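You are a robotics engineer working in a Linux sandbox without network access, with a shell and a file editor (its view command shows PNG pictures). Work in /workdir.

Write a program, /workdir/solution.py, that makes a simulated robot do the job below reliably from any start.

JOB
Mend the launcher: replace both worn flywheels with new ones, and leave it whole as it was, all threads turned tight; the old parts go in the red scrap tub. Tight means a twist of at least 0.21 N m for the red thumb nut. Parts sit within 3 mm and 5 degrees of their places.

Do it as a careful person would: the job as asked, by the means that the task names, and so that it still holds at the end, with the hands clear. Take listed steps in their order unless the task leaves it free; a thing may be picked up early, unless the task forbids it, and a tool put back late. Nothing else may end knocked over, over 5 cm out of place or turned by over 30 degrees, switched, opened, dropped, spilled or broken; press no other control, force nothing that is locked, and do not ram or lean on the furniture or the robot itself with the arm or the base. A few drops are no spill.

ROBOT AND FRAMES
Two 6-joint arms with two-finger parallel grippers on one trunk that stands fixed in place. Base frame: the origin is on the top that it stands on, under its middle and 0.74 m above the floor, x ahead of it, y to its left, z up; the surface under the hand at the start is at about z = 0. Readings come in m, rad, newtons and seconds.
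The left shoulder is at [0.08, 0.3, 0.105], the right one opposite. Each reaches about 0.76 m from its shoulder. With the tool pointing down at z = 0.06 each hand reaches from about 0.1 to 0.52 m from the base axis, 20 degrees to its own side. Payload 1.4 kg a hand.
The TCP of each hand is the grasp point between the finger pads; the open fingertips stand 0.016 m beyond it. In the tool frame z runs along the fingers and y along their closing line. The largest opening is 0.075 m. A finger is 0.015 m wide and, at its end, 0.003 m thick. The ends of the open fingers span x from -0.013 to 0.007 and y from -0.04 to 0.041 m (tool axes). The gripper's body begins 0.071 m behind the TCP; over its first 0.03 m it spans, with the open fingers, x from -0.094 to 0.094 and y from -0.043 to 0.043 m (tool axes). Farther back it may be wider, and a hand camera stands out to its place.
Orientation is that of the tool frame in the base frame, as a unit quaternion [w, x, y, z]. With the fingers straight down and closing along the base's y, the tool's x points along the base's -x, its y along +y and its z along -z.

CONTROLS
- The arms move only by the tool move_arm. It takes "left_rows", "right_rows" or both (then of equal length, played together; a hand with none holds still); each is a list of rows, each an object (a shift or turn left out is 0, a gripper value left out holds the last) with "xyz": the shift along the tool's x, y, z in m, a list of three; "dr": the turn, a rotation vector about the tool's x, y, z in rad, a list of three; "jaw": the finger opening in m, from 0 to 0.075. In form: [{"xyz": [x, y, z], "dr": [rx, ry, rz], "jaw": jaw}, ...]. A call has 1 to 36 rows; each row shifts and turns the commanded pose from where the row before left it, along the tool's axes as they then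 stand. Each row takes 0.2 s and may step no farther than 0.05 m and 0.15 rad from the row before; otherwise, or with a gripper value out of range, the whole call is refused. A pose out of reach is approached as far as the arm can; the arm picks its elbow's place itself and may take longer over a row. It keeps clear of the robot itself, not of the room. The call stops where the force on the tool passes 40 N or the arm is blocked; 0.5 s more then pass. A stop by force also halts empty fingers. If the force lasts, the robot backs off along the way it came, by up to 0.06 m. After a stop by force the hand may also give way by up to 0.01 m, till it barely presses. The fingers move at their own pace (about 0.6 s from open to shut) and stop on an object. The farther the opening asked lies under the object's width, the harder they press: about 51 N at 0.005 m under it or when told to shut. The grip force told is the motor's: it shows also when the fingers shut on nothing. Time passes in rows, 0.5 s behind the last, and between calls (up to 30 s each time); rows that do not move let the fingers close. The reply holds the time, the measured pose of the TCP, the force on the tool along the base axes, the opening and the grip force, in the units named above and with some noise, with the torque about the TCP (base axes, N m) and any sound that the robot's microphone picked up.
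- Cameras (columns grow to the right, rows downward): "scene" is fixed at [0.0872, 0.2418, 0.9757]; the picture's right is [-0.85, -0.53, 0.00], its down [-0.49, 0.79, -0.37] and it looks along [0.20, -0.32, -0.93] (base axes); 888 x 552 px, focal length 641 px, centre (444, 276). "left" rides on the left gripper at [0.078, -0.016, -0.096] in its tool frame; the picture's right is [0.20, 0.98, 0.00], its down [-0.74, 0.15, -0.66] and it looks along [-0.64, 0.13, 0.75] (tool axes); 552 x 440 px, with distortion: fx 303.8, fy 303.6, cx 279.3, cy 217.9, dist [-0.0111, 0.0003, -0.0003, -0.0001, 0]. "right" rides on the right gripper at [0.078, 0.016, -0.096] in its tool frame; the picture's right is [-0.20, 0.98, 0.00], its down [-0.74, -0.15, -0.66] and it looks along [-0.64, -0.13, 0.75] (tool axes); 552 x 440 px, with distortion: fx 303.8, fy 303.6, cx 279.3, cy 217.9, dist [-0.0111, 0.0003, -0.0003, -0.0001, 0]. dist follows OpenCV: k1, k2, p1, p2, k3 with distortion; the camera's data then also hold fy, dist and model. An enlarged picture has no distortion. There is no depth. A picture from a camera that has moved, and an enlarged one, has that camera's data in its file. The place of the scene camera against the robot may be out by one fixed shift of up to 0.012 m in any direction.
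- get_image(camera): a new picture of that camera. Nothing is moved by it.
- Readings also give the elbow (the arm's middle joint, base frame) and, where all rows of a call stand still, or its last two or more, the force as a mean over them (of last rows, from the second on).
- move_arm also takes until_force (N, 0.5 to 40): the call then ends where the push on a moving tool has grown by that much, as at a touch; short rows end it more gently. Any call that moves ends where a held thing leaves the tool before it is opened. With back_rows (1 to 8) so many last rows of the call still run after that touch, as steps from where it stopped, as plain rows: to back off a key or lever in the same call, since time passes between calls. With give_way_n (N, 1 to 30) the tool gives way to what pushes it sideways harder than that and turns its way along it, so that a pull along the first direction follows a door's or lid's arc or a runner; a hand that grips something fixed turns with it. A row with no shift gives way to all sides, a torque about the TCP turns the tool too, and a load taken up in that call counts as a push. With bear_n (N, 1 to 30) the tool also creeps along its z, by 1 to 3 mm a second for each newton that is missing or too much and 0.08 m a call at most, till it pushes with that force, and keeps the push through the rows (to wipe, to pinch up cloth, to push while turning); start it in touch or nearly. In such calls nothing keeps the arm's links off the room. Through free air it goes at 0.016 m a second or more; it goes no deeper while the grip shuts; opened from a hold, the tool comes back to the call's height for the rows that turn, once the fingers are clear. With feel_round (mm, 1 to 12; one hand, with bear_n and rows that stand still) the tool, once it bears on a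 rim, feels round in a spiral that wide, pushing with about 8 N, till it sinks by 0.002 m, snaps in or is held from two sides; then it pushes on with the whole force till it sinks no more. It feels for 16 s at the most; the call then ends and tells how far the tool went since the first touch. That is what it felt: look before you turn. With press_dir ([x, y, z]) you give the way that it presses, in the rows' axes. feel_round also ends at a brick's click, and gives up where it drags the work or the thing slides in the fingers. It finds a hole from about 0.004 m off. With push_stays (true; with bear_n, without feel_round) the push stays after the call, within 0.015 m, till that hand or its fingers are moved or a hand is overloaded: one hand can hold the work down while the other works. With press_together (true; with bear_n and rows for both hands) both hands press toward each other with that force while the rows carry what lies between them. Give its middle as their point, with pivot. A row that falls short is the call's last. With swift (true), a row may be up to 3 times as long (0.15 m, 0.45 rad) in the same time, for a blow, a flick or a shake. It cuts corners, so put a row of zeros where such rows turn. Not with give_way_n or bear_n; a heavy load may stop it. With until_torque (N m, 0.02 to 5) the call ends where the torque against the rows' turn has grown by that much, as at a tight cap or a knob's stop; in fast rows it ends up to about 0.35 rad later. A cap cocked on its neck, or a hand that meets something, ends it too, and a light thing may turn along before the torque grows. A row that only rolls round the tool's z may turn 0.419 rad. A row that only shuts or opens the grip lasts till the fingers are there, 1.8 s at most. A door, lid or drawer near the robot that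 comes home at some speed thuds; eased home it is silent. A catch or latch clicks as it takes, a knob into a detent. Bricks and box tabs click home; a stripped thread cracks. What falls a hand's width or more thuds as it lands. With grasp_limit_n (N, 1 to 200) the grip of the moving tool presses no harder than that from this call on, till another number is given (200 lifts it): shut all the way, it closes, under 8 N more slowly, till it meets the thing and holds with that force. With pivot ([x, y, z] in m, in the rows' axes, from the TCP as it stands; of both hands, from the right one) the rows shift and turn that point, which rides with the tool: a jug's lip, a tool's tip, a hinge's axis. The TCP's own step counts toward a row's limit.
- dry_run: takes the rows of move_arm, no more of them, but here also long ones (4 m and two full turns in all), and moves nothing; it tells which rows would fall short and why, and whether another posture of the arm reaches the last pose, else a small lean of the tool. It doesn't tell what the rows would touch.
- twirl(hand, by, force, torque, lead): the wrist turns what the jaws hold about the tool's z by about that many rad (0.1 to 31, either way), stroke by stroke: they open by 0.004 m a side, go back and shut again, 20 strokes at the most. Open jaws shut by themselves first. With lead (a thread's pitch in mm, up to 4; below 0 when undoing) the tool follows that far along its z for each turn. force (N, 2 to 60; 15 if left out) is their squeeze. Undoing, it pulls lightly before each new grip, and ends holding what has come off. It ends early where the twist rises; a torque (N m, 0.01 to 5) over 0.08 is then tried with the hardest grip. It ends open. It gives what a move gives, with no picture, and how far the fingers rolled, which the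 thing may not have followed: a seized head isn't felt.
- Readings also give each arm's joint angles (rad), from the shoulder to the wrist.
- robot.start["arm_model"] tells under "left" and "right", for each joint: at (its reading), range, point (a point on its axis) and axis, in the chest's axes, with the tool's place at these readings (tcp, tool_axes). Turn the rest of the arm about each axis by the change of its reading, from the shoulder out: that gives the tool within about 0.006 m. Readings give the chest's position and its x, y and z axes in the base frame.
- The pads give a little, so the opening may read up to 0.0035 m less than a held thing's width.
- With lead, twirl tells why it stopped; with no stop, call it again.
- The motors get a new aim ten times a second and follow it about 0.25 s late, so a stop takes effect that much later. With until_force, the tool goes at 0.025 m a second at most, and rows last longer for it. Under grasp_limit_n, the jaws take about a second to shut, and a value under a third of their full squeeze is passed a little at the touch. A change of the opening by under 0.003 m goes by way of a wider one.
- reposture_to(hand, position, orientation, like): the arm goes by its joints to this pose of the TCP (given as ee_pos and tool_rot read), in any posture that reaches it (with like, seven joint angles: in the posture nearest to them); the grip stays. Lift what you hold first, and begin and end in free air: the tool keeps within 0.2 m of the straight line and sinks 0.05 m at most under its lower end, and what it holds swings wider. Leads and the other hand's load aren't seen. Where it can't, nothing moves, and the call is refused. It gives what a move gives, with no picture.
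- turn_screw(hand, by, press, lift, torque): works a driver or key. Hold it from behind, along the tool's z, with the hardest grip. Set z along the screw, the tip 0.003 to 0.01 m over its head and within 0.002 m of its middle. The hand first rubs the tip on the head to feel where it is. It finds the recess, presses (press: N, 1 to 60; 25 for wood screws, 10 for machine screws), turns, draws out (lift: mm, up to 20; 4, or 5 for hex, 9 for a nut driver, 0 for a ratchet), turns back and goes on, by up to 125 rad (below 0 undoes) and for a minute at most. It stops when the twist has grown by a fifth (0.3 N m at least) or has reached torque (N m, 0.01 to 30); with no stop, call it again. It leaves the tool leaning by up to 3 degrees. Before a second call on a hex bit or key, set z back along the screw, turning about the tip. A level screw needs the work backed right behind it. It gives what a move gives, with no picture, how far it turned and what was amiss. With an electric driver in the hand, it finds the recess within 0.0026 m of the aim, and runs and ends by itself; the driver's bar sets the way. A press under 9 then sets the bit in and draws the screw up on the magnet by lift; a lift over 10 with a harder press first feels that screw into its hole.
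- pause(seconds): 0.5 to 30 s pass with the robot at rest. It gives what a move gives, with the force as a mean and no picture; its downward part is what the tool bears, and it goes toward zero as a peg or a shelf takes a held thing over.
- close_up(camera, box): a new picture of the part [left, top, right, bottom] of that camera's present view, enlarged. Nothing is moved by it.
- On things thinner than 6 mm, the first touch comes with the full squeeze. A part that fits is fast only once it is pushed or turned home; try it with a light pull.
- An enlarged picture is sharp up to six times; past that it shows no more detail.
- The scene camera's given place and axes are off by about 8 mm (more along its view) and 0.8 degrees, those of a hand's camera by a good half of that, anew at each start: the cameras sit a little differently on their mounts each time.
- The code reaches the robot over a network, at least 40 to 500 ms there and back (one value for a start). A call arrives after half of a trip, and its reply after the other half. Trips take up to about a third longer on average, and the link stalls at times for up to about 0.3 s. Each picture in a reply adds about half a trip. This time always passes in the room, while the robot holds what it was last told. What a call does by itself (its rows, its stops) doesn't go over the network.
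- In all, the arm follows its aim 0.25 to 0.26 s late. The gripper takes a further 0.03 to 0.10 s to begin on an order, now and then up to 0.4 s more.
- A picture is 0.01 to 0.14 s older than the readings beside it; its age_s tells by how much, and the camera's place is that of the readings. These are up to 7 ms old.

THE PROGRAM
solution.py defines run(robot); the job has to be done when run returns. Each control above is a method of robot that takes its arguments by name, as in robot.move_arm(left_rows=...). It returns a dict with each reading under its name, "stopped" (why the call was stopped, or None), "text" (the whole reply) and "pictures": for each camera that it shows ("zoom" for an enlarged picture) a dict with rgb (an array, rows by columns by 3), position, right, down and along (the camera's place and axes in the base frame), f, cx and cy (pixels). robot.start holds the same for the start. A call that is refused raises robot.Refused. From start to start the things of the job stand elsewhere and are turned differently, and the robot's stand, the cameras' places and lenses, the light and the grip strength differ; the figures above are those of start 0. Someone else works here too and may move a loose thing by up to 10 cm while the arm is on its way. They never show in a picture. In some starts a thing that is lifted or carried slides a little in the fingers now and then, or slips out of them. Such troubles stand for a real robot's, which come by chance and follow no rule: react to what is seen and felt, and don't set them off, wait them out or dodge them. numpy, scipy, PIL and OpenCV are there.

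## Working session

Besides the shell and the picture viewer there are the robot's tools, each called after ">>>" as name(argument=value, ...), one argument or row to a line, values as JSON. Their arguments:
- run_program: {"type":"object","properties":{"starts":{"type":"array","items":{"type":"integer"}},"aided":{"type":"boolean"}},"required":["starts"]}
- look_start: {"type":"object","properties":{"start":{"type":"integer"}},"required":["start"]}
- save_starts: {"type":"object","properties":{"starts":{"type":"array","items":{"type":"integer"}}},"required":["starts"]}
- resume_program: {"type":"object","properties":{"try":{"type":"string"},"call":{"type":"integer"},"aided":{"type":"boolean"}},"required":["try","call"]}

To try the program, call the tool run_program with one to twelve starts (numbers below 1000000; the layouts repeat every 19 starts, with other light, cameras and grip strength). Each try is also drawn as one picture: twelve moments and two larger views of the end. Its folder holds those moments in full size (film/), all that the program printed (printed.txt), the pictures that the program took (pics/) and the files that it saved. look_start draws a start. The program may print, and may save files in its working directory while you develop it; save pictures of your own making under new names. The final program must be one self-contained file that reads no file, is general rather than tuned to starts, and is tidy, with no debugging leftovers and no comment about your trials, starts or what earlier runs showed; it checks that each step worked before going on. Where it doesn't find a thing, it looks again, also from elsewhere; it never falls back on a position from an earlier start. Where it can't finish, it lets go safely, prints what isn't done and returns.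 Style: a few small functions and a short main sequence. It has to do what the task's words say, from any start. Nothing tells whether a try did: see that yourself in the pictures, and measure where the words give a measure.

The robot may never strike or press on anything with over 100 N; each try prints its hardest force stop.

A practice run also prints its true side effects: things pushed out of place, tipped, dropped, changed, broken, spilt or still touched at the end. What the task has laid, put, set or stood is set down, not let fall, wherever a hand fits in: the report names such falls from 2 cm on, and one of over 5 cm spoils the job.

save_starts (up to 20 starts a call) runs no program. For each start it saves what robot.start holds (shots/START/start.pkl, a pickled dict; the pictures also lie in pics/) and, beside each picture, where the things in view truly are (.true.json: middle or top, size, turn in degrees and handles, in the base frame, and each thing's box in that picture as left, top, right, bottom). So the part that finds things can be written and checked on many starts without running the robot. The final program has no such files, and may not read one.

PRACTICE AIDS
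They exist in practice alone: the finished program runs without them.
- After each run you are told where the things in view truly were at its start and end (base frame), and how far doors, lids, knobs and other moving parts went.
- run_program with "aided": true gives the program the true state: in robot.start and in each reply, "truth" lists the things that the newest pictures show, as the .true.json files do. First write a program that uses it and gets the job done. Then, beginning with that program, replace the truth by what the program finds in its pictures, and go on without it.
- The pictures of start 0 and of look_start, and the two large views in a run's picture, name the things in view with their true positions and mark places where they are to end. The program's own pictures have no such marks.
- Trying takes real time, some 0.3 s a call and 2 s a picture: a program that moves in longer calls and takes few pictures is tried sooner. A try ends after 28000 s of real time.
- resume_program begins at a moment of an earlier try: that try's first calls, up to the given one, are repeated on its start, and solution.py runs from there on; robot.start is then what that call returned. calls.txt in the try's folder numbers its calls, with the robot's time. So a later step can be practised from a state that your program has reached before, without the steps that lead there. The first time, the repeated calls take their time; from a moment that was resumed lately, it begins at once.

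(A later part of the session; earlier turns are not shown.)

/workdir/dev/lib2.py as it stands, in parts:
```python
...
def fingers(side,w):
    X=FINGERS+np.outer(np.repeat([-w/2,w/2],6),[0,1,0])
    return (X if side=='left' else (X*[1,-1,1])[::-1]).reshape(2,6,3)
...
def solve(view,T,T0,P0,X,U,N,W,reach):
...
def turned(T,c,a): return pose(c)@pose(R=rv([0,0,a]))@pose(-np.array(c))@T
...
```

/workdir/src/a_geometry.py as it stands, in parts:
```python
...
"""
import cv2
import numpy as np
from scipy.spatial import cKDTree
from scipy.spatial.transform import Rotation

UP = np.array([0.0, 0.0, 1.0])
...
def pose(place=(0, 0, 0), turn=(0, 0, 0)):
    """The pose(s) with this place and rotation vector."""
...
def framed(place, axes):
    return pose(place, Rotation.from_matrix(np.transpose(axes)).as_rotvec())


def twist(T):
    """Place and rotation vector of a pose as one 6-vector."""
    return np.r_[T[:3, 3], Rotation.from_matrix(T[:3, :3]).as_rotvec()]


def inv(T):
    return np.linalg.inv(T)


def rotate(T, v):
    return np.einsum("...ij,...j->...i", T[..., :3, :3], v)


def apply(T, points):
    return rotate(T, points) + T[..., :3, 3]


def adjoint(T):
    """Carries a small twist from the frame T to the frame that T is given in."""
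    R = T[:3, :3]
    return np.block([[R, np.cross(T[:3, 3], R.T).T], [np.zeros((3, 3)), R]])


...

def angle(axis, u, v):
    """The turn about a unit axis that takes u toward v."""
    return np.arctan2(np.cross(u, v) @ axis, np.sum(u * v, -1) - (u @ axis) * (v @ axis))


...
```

View /tmp/a.png

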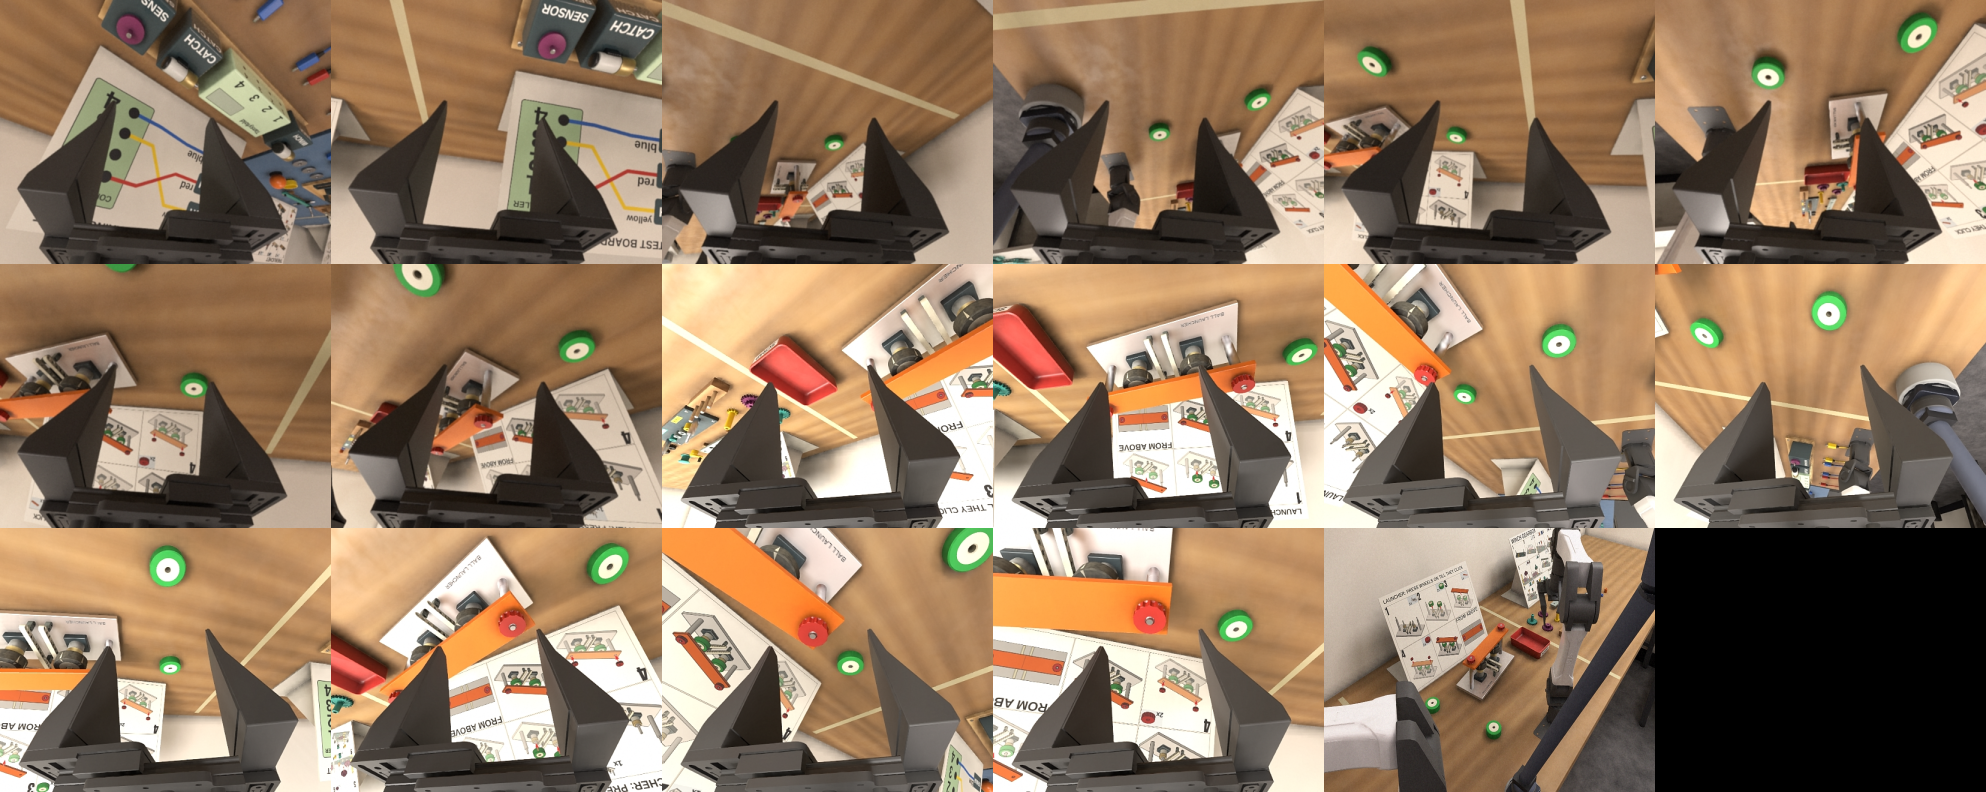

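```bash
cd /workdir && python3 - <<'E'
s=open('src/a_geometry.py').read()
s=s.replace('''import cv2
import numpy as np
from scipy.spatial import cKDTree
''','''from collections import namedtuple

import cv2
import numpy as np
''')
s=s.replace('''def rotate(T, v):
    return np.einsum("...ij,...j->...i", T[..., :3, :3], v)
''','''def turned(by):
    """The pose(s) turned about the vertical."""
    return pose(turn=np.multiply.outer(by, UP))


def rotate(T, v):
    return np.einsum("...ij,...j->...i", T[..., :3, :3], v)
''')
s=s.replace('''def angle(axis, u, v):''','''def apart(A, B):
    """The level distance between two poses."""
    return np.linalg.norm(A[..., :2, 3] - B[..., :2, 3], axis=-1)


def spread(*sigmas):
    return np.diag(np.square(sigmas))


def angle(axis, u, v):''')
open('src/a_geometry.py','w').write(s.rstrip()+'\n')
E
cat > src/b_things.py <<'E'


# ---------------------------------------------------------------- shapes

# A convex piece, with the colours inside and outside its outline; one without colours only hides others.
Part = namedtuple("Part", "points inside outside weight", defaults=("", "", 1.0))
# Seen from above: half length, half width, corner radius and height of the outline, and bands of
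# (colours, from, to) by their distance from that outline, below 0 inside it.
Pattern = namedtuple("Pattern", "length width corner height bands")
# Width between the pads, height of their touch, its distance beyond the TCP, and the straight lift off the seat.
Grip = namedtuple("Grip", "width height depth lift")
Kind = namedtuple("Kind", "name parts pattern grip", defaults=(None,))


def block(length, width, low, high, x=0.0, y=0.0):
    return np.array([[x + i * length, y + j * width, z] for i in (-1, 1) for j in (-1, 1) for z in (low, high)])


def drum(radius, low, high, x=0.0):
    a = np.linspace(0, 2 * np.pi, 60, endpoint=False)
    return np.vstack([np.c_[x + radius * np.cos(a), radius * np.sin(a), np.full(60, z)] for z in (low, high)])


def flywheel(name, tyre, around):
    parts = [Part(drum(0.016, 0.02, 0.02), "light", tyre),
             Part(np.vstack([drum(0.026, 0.001, 0.019), drum(0.025, 0, 0.02)]), tyre, around)]
    bands = [(tyre, -0.009, -0.001), ("light", -0.021, -0.012), (around, 0.01, 0.018)]
    return Kind(name, parts, Pattern(0.026, 0.026, 0.026, 0.02, bands), Grip(0.052, 0.012, 0.008, 0.042))


STUD, SHAFT = 0.11, 0.051
STUD_TOP, SHAFT_TOP = 0.124, 0.093
PITCH, THREAD = 0.00125, 0.0075

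NEW = flywheel("new flywheel", "green", "wood light dark red")
WORN = flywheel("worn flywheel", "dark", "wood light red")
NUT = Kind("thumb nut", [Part(drum(0.01465, 0.0043, 0.0139), "red", "orange wood light dark", 0.3)],
           Pattern(0.015, 0.015, 0.015, 0.011, [("red", -0.01, -0.002), ("orange wood light dark", 0.007, 0.013)]),
           Grip(0.03, 0.009, 0.01, 0.022))
GUARD = Kind("guard", [Part(block(0.1278, 0.0258, 0.0002, 0.0078), "orange", "wood light")],
             Pattern(0.128, 0.026, 0, 0.006, [("orange red", -0.026, -0.003), ("wood light dark", 0.006, 0.016)]),
             Grip(0.052, 0.005, 0.0125, 0.032))
TUB = Kind("scrap tub", [Part(np.vstack([block(0.08, 0.044, 0.035, 0.035), block(0.074, 0.05, 0.035, 0.035),
                                         block(0.074, 0.044, 0, 0)]), "red", "wood", 0.3)],
           Pattern(0.08, 0.05, 0.01, 0.02, [("red", -0.016, -0.002), ("wood light dark", 0.014, 0.026)]))
TUB_WALLS = [block(0.08, 0.003, 0, 0.035, y=y) for y in (-0.047, 0.047)] + \
            [block(0.003, 0.05, 0, 0.035, x=x) for x in (-0.077, 0.077)]
LAUNCHER = Kind("launcher",
                [Part(drum(0.004, 0.1, STUD_TOP, x)) for x in (-STUD, STUD)] +
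                [Part(drum(0.008, 0.012, 0.1, x)) for x in (-STUD, STUD)] +
                [Part(drum(0.004, 0.059, SHAFT_TOP, x)) for x in (-SHAFT, SHAFT)] +
                [Part(drum(0.021, 0.012, 0.058, x)) for x in (-SHAFT, SHAFT)] +
                [Part(block(0.005, 0.064, 0.012, 0.048, x)) for x in (-0.013, 0.013)] +
                [Part(block(0.1296, 0.0594, 0.012, 0.012), "light", "wood")],
                Pattern(0.13, 0.06, 0, 0.012, [("light", -0.018, -0.002), ("wood", 0.008, 0.018)]))

# The edges of both fingers that the left hand's camera sees, with the jaws shut (tool frame).
FINGER_EDGES = np.array([
    [[5.91, -21.58, -46.04], [5.57, -7.82, -12.4], [5.57, -2.81, 15.58], [2.29, -0.83, 18.31],
     [-10.19, 0.13, 10.66], [-59.26, -2.94, -45.61]],
    [[-48.69, 1.78, -33.37], [-7.26, -0.43, 13.91], [4.31, 0.01, 15.35], [5.69, 2.38, 15.34],
     [5.94, 7.07, -12.46], [6.25, 19.63, -43.32]]]) / 1000


def finger_edges(side, opening):
    edges = FINGER_EDGES + np.multiply.outer([[-opening / 2], [opening / 2]], [0, 1, 0])
    return edges if side == "left" else edges[::-1, ::-1] * [1, -1, 1]


def hand_points(opening):
    """Points on the fingers and under the gripper's body (tool frame)."""
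    points = [[x, y, -0.066] for x in np.linspace(-0.094, 0.094, 13) for y in np.linspace(-0.055, 0.055, 7)]
    for z in (0.016, 0.008, 0.0, -0.01, -0.02, -0.032, -0.046):
        back = np.interp(z, [-0.046, 0.016], [-0.059, -0.007])
        thick = np.interp(z, [-0.046, -0.012, 0.016], [0.022, 0.008, 0.003])
        points += [[x, side * (opening / 2 + y), z] for x in np.linspace(back, 0.006, int(2.5 - back / 0.01))
                   for y in (0, thick) for side in (-1, 1)]
    return np.array(points)
E
cat > src/c_vision.py <<'E'


# ---------------------------------------------------------------- pictures

Fit = namedtuple("Fit", "pose weight good shown")
UPPER_ROWS = 200


def wood_colour(pictures):
    """The table's colour as one camera shows it."""
    rgb = np.concatenate([p["rgb"][:UPPER_ROWS:4, ::4].reshape(-1, 3) for p in pictures]) + 1.0
    warm, yellow = np.log(rgb[:, :2] / rgb[:, 1:]).T
    return np.median(rgb[(abs(warm - 0.28) < 0.2) & (abs(yellow - 0.38) < 0.18)], 0)


def sample(image, pixels):
    pixels = pixels.astype(np.float32)
    return cv2.remap(image, pixels[..., 0], pixels[..., 1], cv2.INTER_LINEAR)


def across(pixels, normals, offsets):
    """Rows of pixels along the normals of an edge."""
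    return pixels[:, None] + offsets[..., None] * normals[:, None]


class View:
    """A picture sorted into colours, with its lens. Points are given in the camera's frame."""

    def __init__(self, picture, wood):
        self.focal = np.array([picture["f"], picture.get("fy", picture["f"])])
        self.centre = np.array([picture["cx"], picture["cy"]]) - 0.5
        self.dist = picture.get("dist", np.zeros(5))
        self.image = picture["rgb"].astype(np.float32)
        r, g, b = cv2.split(cv2.GaussianBlur(self.image, (0, 0), 0.7) * np.float32([130, 95, 62] / wood) + 5)
        warm, yellow, self.brightness = np.log(r / g), np.log(g / b), np.log(r + g + b)
        tint, plain = warm + yellow, (abs(warm - 0.15) < 0.35) & (abs(yellow - 0.25) < 0.37)
        self.colours = {
            "orange": (warm > 0.36) & (tint > 1) & (yellow > 0.55 * warm),
            "red": (warm > 0.55) & (yellow <= 0.55 * warm) & (yellow > -0.05),
            "green": (warm < -0.25) & (yellow > 0.3),
            "wood": plain & (tint >= 0.44) & (tint <= 1) & (r > 62),
            "light": plain & (tint < 0.44) & (g > 82),
        }
        self.colours["dark"] = (warm < 0.55) & ~np.any(list(self.colours.values()), 0)
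        self.hidden = np.zeros(r.shape, np.uint8)

    def mask(self, colours, hidden):
        return (np.any([self.colours[name] for name in colours.split()], 0) & (hidden == 0)).astype(np.float32)

    def pixels(self, points):
        x, y = np.moveaxis(points[..., :2] / np.maximum(points[..., 2:], 0.002), -1, 0)
        (k1, k2, p1, p2, k3), rr = self.dist, np.minimum(x * x + y * y, 3)
        k = 1 + rr * (k1 + rr * (k2 + rr * k3))
        bent = [x * k + 2 * p1 * x * y + p2 * (rr + 2 * x * x), y * k + p1 * (rr + 2 * y * y) + 2 * p2 * x * y]
        return np.clip(np.stack(bent, -1) * self.focal + self.centre, -9000, 9000)

    def cover(self, hidden, points, margin=3):
        """Marks what a convex piece hides."""
        if (points[:, 2] > 0.01).any():
            hull = cv2.convexHull(self.pixels(points).astype(np.int32))
            cv2.fillConvexPoly(hidden, hull, 1)
            cv2.polylines(hidden, [hull], True, 1, 2 * margin + 1)

    def cover_fingers(self, fingers):
        for finger in fingers:
            edge = self.pixels(finger)
            (left, top), (right, low) = edge[0] + [-60, 60], edge[-1] + 60
            shape = np.vstack([edge, [[right, low], [right, 999], [left, 999], [left, top]]]).astype(np.int32)
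            cv2.fillPoly(self.hidden, [shape], 1)
            cv2.polylines(self.hidden, [shape], True, 1, 5)
        self.hidden[int(self.centre[1] + 0.38 * self.focal[1]):] = 1

    def outline(self, points, hidden):
        """Points, pixels and outward normals along the visible outline of a convex piece."""
        points = points[points[:, 2] > 0.01]
        if len(points) < 3:
            return np.zeros((0, 3)), np.zeros((0, 2)), np.zeros((0, 2))
        rays = points / points[:, 2:]
        order = cv2.convexHull(np.float32(1000 * rays[:, :2]), returnPoints=False)[:, 0]
        order = np.r_[order, order[0]]
        sides = np.diff(rays[order, :2], axis=0)
        lengths = np.linalg.norm(sides, axis=1) + 1e-12
        run = np.r_[0, np.cumsum(lengths)]
        marks = np.arange(2, run[-1] * self.focal[0], 4) / self.focal[0]
        side = np.searchsorted(run, marks) - 1
        x, y, nearness = (np.interp(marks, run, v[order]) for v in (rays[:, 0], rays[:, 1], 1 / points[:, 2]))
        edge = np.c_[x, y, np.ones_like(x)] / nearness[:, None]
        pixels, normals = self.pixels(edge), (sides[:, ::-1] * [1, -1] / lengths[:, None])[side]
        shown = ((pixels > 3) & (pixels < np.array(hidden.shape[::-1]) - 4)).all(1)
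        shown[shown] = hidden[tuple(pixels[shown].astype(int).T[::-1])] == 0
        return edge[shown], pixels[shown], normals[shown]

    def sharpen(self, pixels, normals):
        """Moves pixels along their normals to the middle of the change of colour there."""
        for _ in range(2):
            colours = sample(self.image, across(pixels, normals, np.arange(-3, 3.1, 0.5)))
            inner, outer = colours[:, :2].mean(1, keepdims=True), colours[:, -2:].mean(1, keepdims=True)
            share = ((colours - outer) * (inner - outer)).sum(2) / (((inner - outer) ** 2).sum(2) + 1e-6)
            pixels = pixels + normals * np.clip(6.5 * (np.clip(share, -0.2, 1.2).mean(1) - 0.5), -1.5, 1.5)[:, None]
        return pixels

    def borders(self, part, pixels, normals, reach):
        """Where the part's inside colour meets its outside colour near each pixel, and whether it does."""
        offsets, n = np.arange(-reach - 4.0, reach + 5), 2 * reach + 1
        inner, outer = (sample(self.mask(colours, self.hidden), across(pixels, normals, offsets))
                        for colours in (part.inside, part.outside))
        score = sum(inner[:, k:k + n] for k in (0, 1, 2)) * sum(outer[:, k:k + n] for k in (6, 7, 8)) / 9
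        best = (score + 0.1 * (inner[:, 3:3 + n] + outer[:, 5:5 + n]) - 0.3 * abs(offsets[4:-4]) / (reach + 3)).argmax(1)
        return self.sharpen(pixels + (best - reach)[:, None] * normals, normals), score[range(len(best)), best] > 0.6

    def align(self, T, prior, doubt, points, pixels, normals, weights, reach):
        """Robust least squares for the pose T that lays points on edges; doubt is the prior's covariance."""
        firm = inv(doubt)
        for step in range(6):
            seen = apply(T, points)
            miss = ((self.pixels(seen) - pixels) * normals).sum(1)
            slope = normals * self.focal / seen[:, 2:]
            slope = np.c_[slope, -(slope * seen[:, :2]).sum(1) / seen[:, 2]] @ T[:3, :3]
            J, scale = np.c_[slope, np.cross(points, slope)], max(0.6, reach / (3 + step))
            weighted = J.T * weights / (1 + (miss / scale) ** 2) ** 2 / max(1, scale) ** 2
            change = -np.linalg.solve(weighted @ J + firm, weighted @ miss + firm @ twist(inv(prior) @ T))
            T = T @ pose(change[:3], change[3:])
        return T, weighted @ J, int((abs(miss) < 1.2).sum())

    def fit(self, parts, prior, doubt, start=None, reaches=(20, 10, 5, 3)):
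        """Fits the outlines of a thing's parts, upper ones first, to the picture."""
        result = Fit(prior if start is None else start, np.zeros((6, 6)), 0, 0)
        for reach in reaches:
            T, hidden, matches, shown = result.pose, self.hidden.copy(), [], 0
            for part in parts:
                edge, pixels, normals = self.outline(apply(T, part.points), hidden)
                self.cover(hidden, apply(T, part.points))
                if part.inside and len(edge):
                    pixels, found = self.borders(part, pixels, normals, reach)
                    matches.append([v[found] for v in (apply(inv(T), edge), pixels, normals,
                                                       np.full(len(edge), part.weight))])
                    shown += len(edge)
            if not matches:
                return result._replace(good=0, shown=0)
            result = Fit(*self.align(T, prior, doubt, *map(np.concatenate, zip(*matches)), reach), shown)
        return result

    def fit_mount(self, given, fingers):
        """The camera's true pose in the tool frame, from where it sees the fingers."""
        def edge_points(T):
            ends = zip(fingers[:, :-1].reshape(-1, 3), fingers[:, 1:].reshape(-1, 3))
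            points, normals = [], []
            for a, b in ends:
                dx, dy = self.pixels(apply(T, b)) - self.pixels(apply(T, a))
                n = int(np.clip(np.hypot(dx, dy) / 4, 2, 12))
                points += list(np.linspace(a, b, n + 2)[1:-1])
                normals += [np.array([dy, -dx]) / np.hypot(dx, dy)] * n
            return np.array(points), np.array(normals)

        def contrast(pixels, step):
            return sample(self.brightness, pixels + step) - sample(self.brightness, pixels - step)

        prior = inv(given)
        points, normals = edge_points(prior)
        shifts = np.mgrid[-9:9.1:0.6, -9:9.1:0.6, -15:15.1:1.2].reshape(3, -1).T / 1000
        score = np.clip(contrast(self.pixels(apply(prior, points) + shifts[:, None]), 2 * normals), -0.5, 0.5).mean(1)
        T = pose(shifts[score.argmax()]) @ prior
        doubt = adjoint(given) @ spread(0.003, 0.003, 0.005, 0.005, 0.005, 0.005) @ adjoint(given).T
        for reach in (4, 3, 2):
            pixels, offsets = self.pixels(apply(T, points)), np.arange(-reach, reach + 0.1, 0.5)
            steps = contrast(across(pixels, normals, offsets), 1.5 * normals[:, None])
            pixels, found = self.sharpen(pixels + offsets[steps.argmax(1), None] * normals, normals), steps.max(1) > 0.15
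            T, _, _ = self.align(T, prior, doubt, points[found], pixels[found], normals[found], 8.0, reach)
        return inv(T)

    def from_above(self, camera, cells, colours, hidden):
        """At each of a level grid of cells: 1 where it shows these colours, -1 where others, 0 where unseen."""
        offsets = cells - camera[:3, 3]
        steep = np.linalg.norm(offsets[..., :2], axis=-1) < -2.4 * offsets[..., 2]
        signs = 2 * self.mask(colours, hidden) - (hidden == 0)
        return sample(signs, self.pixels(offsets @ camera[:3, :3])) * steep

    def spot(self, camera, pattern, base, cells, wanted):
        """Score and place of the best match of a pattern that stands at height base on one of the wanted cells."""
        cell = cells[1, 0, 0] - cells[0, 0, 0]
        maps = [self.from_above(camera, cells + (base + pattern.height) * UP, colours, self.hidden)
                for colours, _, _ in pattern.bands]
        half = int((pattern.length + 0.03) / cell)
        grid, best = np.moveaxis(np.mgrid[-half:half + 1, -half:half + 1] * cell, 0, -1), (0.0, None)
        if (maps[0] > 0.5).sum() < 10:
            return best
        for yaw in [0] if pattern.length == pattern.width else np.radians(range(0, 180, 5)):
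            beyond = abs(grid @ turned(yaw)[:2, :2]) - [pattern.length, pattern.width] + pattern.corner
            distance = np.linalg.norm(np.maximum(beyond, 0), axis=-1) + np.minimum(beyond.max(-1), 0) - pattern.corner
            kernels = [(distance >= low) & (distance <= high) for _, low, high in pattern.bands]
            scores = [cv2.filter2D(m, -1, k / k.sum(), borderType=cv2.BORDER_CONSTANT) for m, k in zip(maps, kernels)]
            score = (np.min(scores, 0) + np.mean(scores, 0)) / 2 * wanted
            if score.max() > best[0]:
                best = score.max(), pose(cells.reshape(-1, 3)[score.argmax()] + base * UP, yaw * UP)
        return best
E
cat > dev/v1.py <<'E'
import pickle,sys,time
for f in 'a_geometry b_things c_vision'.split(): exec(open(f'/workdir/src/{f}.py').read())
np.set_printoptions(precision=3,suppress=True,linewidth=200)
PAL=dict(orange=(255,140,0),red=(220,0,0),green=(0,200,0),wood=(120,90,60),light=(240,240,240),dark=(30,30,90))
def classes(v):
    im=np.zeros(v.image.shape,np.uint8);im[:]=(255,0,255)
    for k,c in PAL.items(): im[v.colours[k]]=c
    im[v.hidden>0]//=2
    return im
def load(s):
    d=pickle.load(open(f'/workdir/runs/018_start{s}/log.pkl','rb'));out=[]
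    for side in ('left','right'):
        L=[l for l in d['log'] if l['side']==side];wood=wood_colour([l['pic'] for l in L[:5]]);mounts=[]
        for l in L:
            p=l['pic'];v=View(p,wood);l['given']=inv(l['read'])@framed(p['position'],[p['right'],p['down'],p['along']]);l['v']=v
            mounts.append(twist(inv(l['given'])@v.fit_mount(l['given'],finger_edges(side,l['w']))))
        m=np.median(mounts,0)
        if __name__=='__main__': print(s,side,wood,m*1000,np.abs(np.array(mounts)-m).max(0)*1000)
        for l in L:
            l['mount']=L[0]['given']@pose(m[:3],m[3:]);l['v'].cover_fingers(apply(inv(l['mount']),finger_edges(side,l['w'])));out.append(l)
    return d,out
if __name__=='__main__':
    ims=[]
    for s in (1,3,8,9,17,18):
        d,L=load(s)
        ims+=[cv2.resize(classes(L[i]['v'])[:340],(331,204),interpolation=cv2.INTER_AREA) for i in (2,3,5,10,13,15)]
    cv2.imwrite('/tmp/a.png',np.vstack([np.hstack(ims[i:i+6]) for i in range(0,len(ims),6)])[...,::-1])
E
time python3 dev/v1.py
```

```text
1 left [140. 109.  77.] [ -2.92    1.18  -12.83    4.566  -0.776  -9.218] [0.438 0.387 0.369 1.571 1.835 2.434]
1 right [145. 117.  85.] [-1.142 -1.148 -2.114 12.289  1.771 -1.944] [0.554 0.457 0.438 2.004 2.508 1.249]
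3 left [154. 112.  75.] [ 2.261 -0.019 -9.99  -1.809  1.782 -3.312] [0.8   0.305 0.282 2.316 2.009 2.444]
3 right [210. 160. 110.] [ 7.374 -0.229 -5.546  6.155  1.844 -2.516] [0.591 0.405 0.405 1.488 2.249 2.94 ]
8 left [108.  88.  66.] [-3.619  0.48  -0.407  1.115  3.998 -3.875] [0.454 0.319 0.331 2.141 2.217 2.11 ]
8 right [101.  86.  65.] [ 1.149 -2.069 -4.893 -1.501  0.045  0.613] [0.952 0.599 0.249 1.676 4.065 2.19 ]
9 left [140. 102.  68.] [-0.975  4.534  4.755  6.601  0.228  1.437] [0.252 0.345 0.24  2.809 1.597 4.049]
9 right [152. 116.  79.] [ 2.071 -0.336  5.463  1.762  2.647  0.757] [0.704 0.595 0.661 1.705 2.627 1.214]
17 left [137. 108.  77.] [-0.415  5.209  5.935 -1.916  0.13   3.677] [0.713 0.273 0.36  1.553 1.661 2.789]
17 right [112.  89.  64.] [-7.289  2.498 -1.407 -1.598 -6.054  0.743] [0.583 0.446 0.78  2.195 1.299 1.334]
18 left [110.  90.  64.] [-0.834  2.765  1.191  2.199 -1.728 -2.662] [0.357 0.605 0.38  1.876 1.877 1.716]
18 right [114.  84.  57.] [ 4.36  -1.061  1.486 -2.542  1.027 -7.672] [0.754 0.612 0.726 2.877 2.977 2.051]
real	0m14.579s
user	0m12.291s
sys	0m3.284s
```

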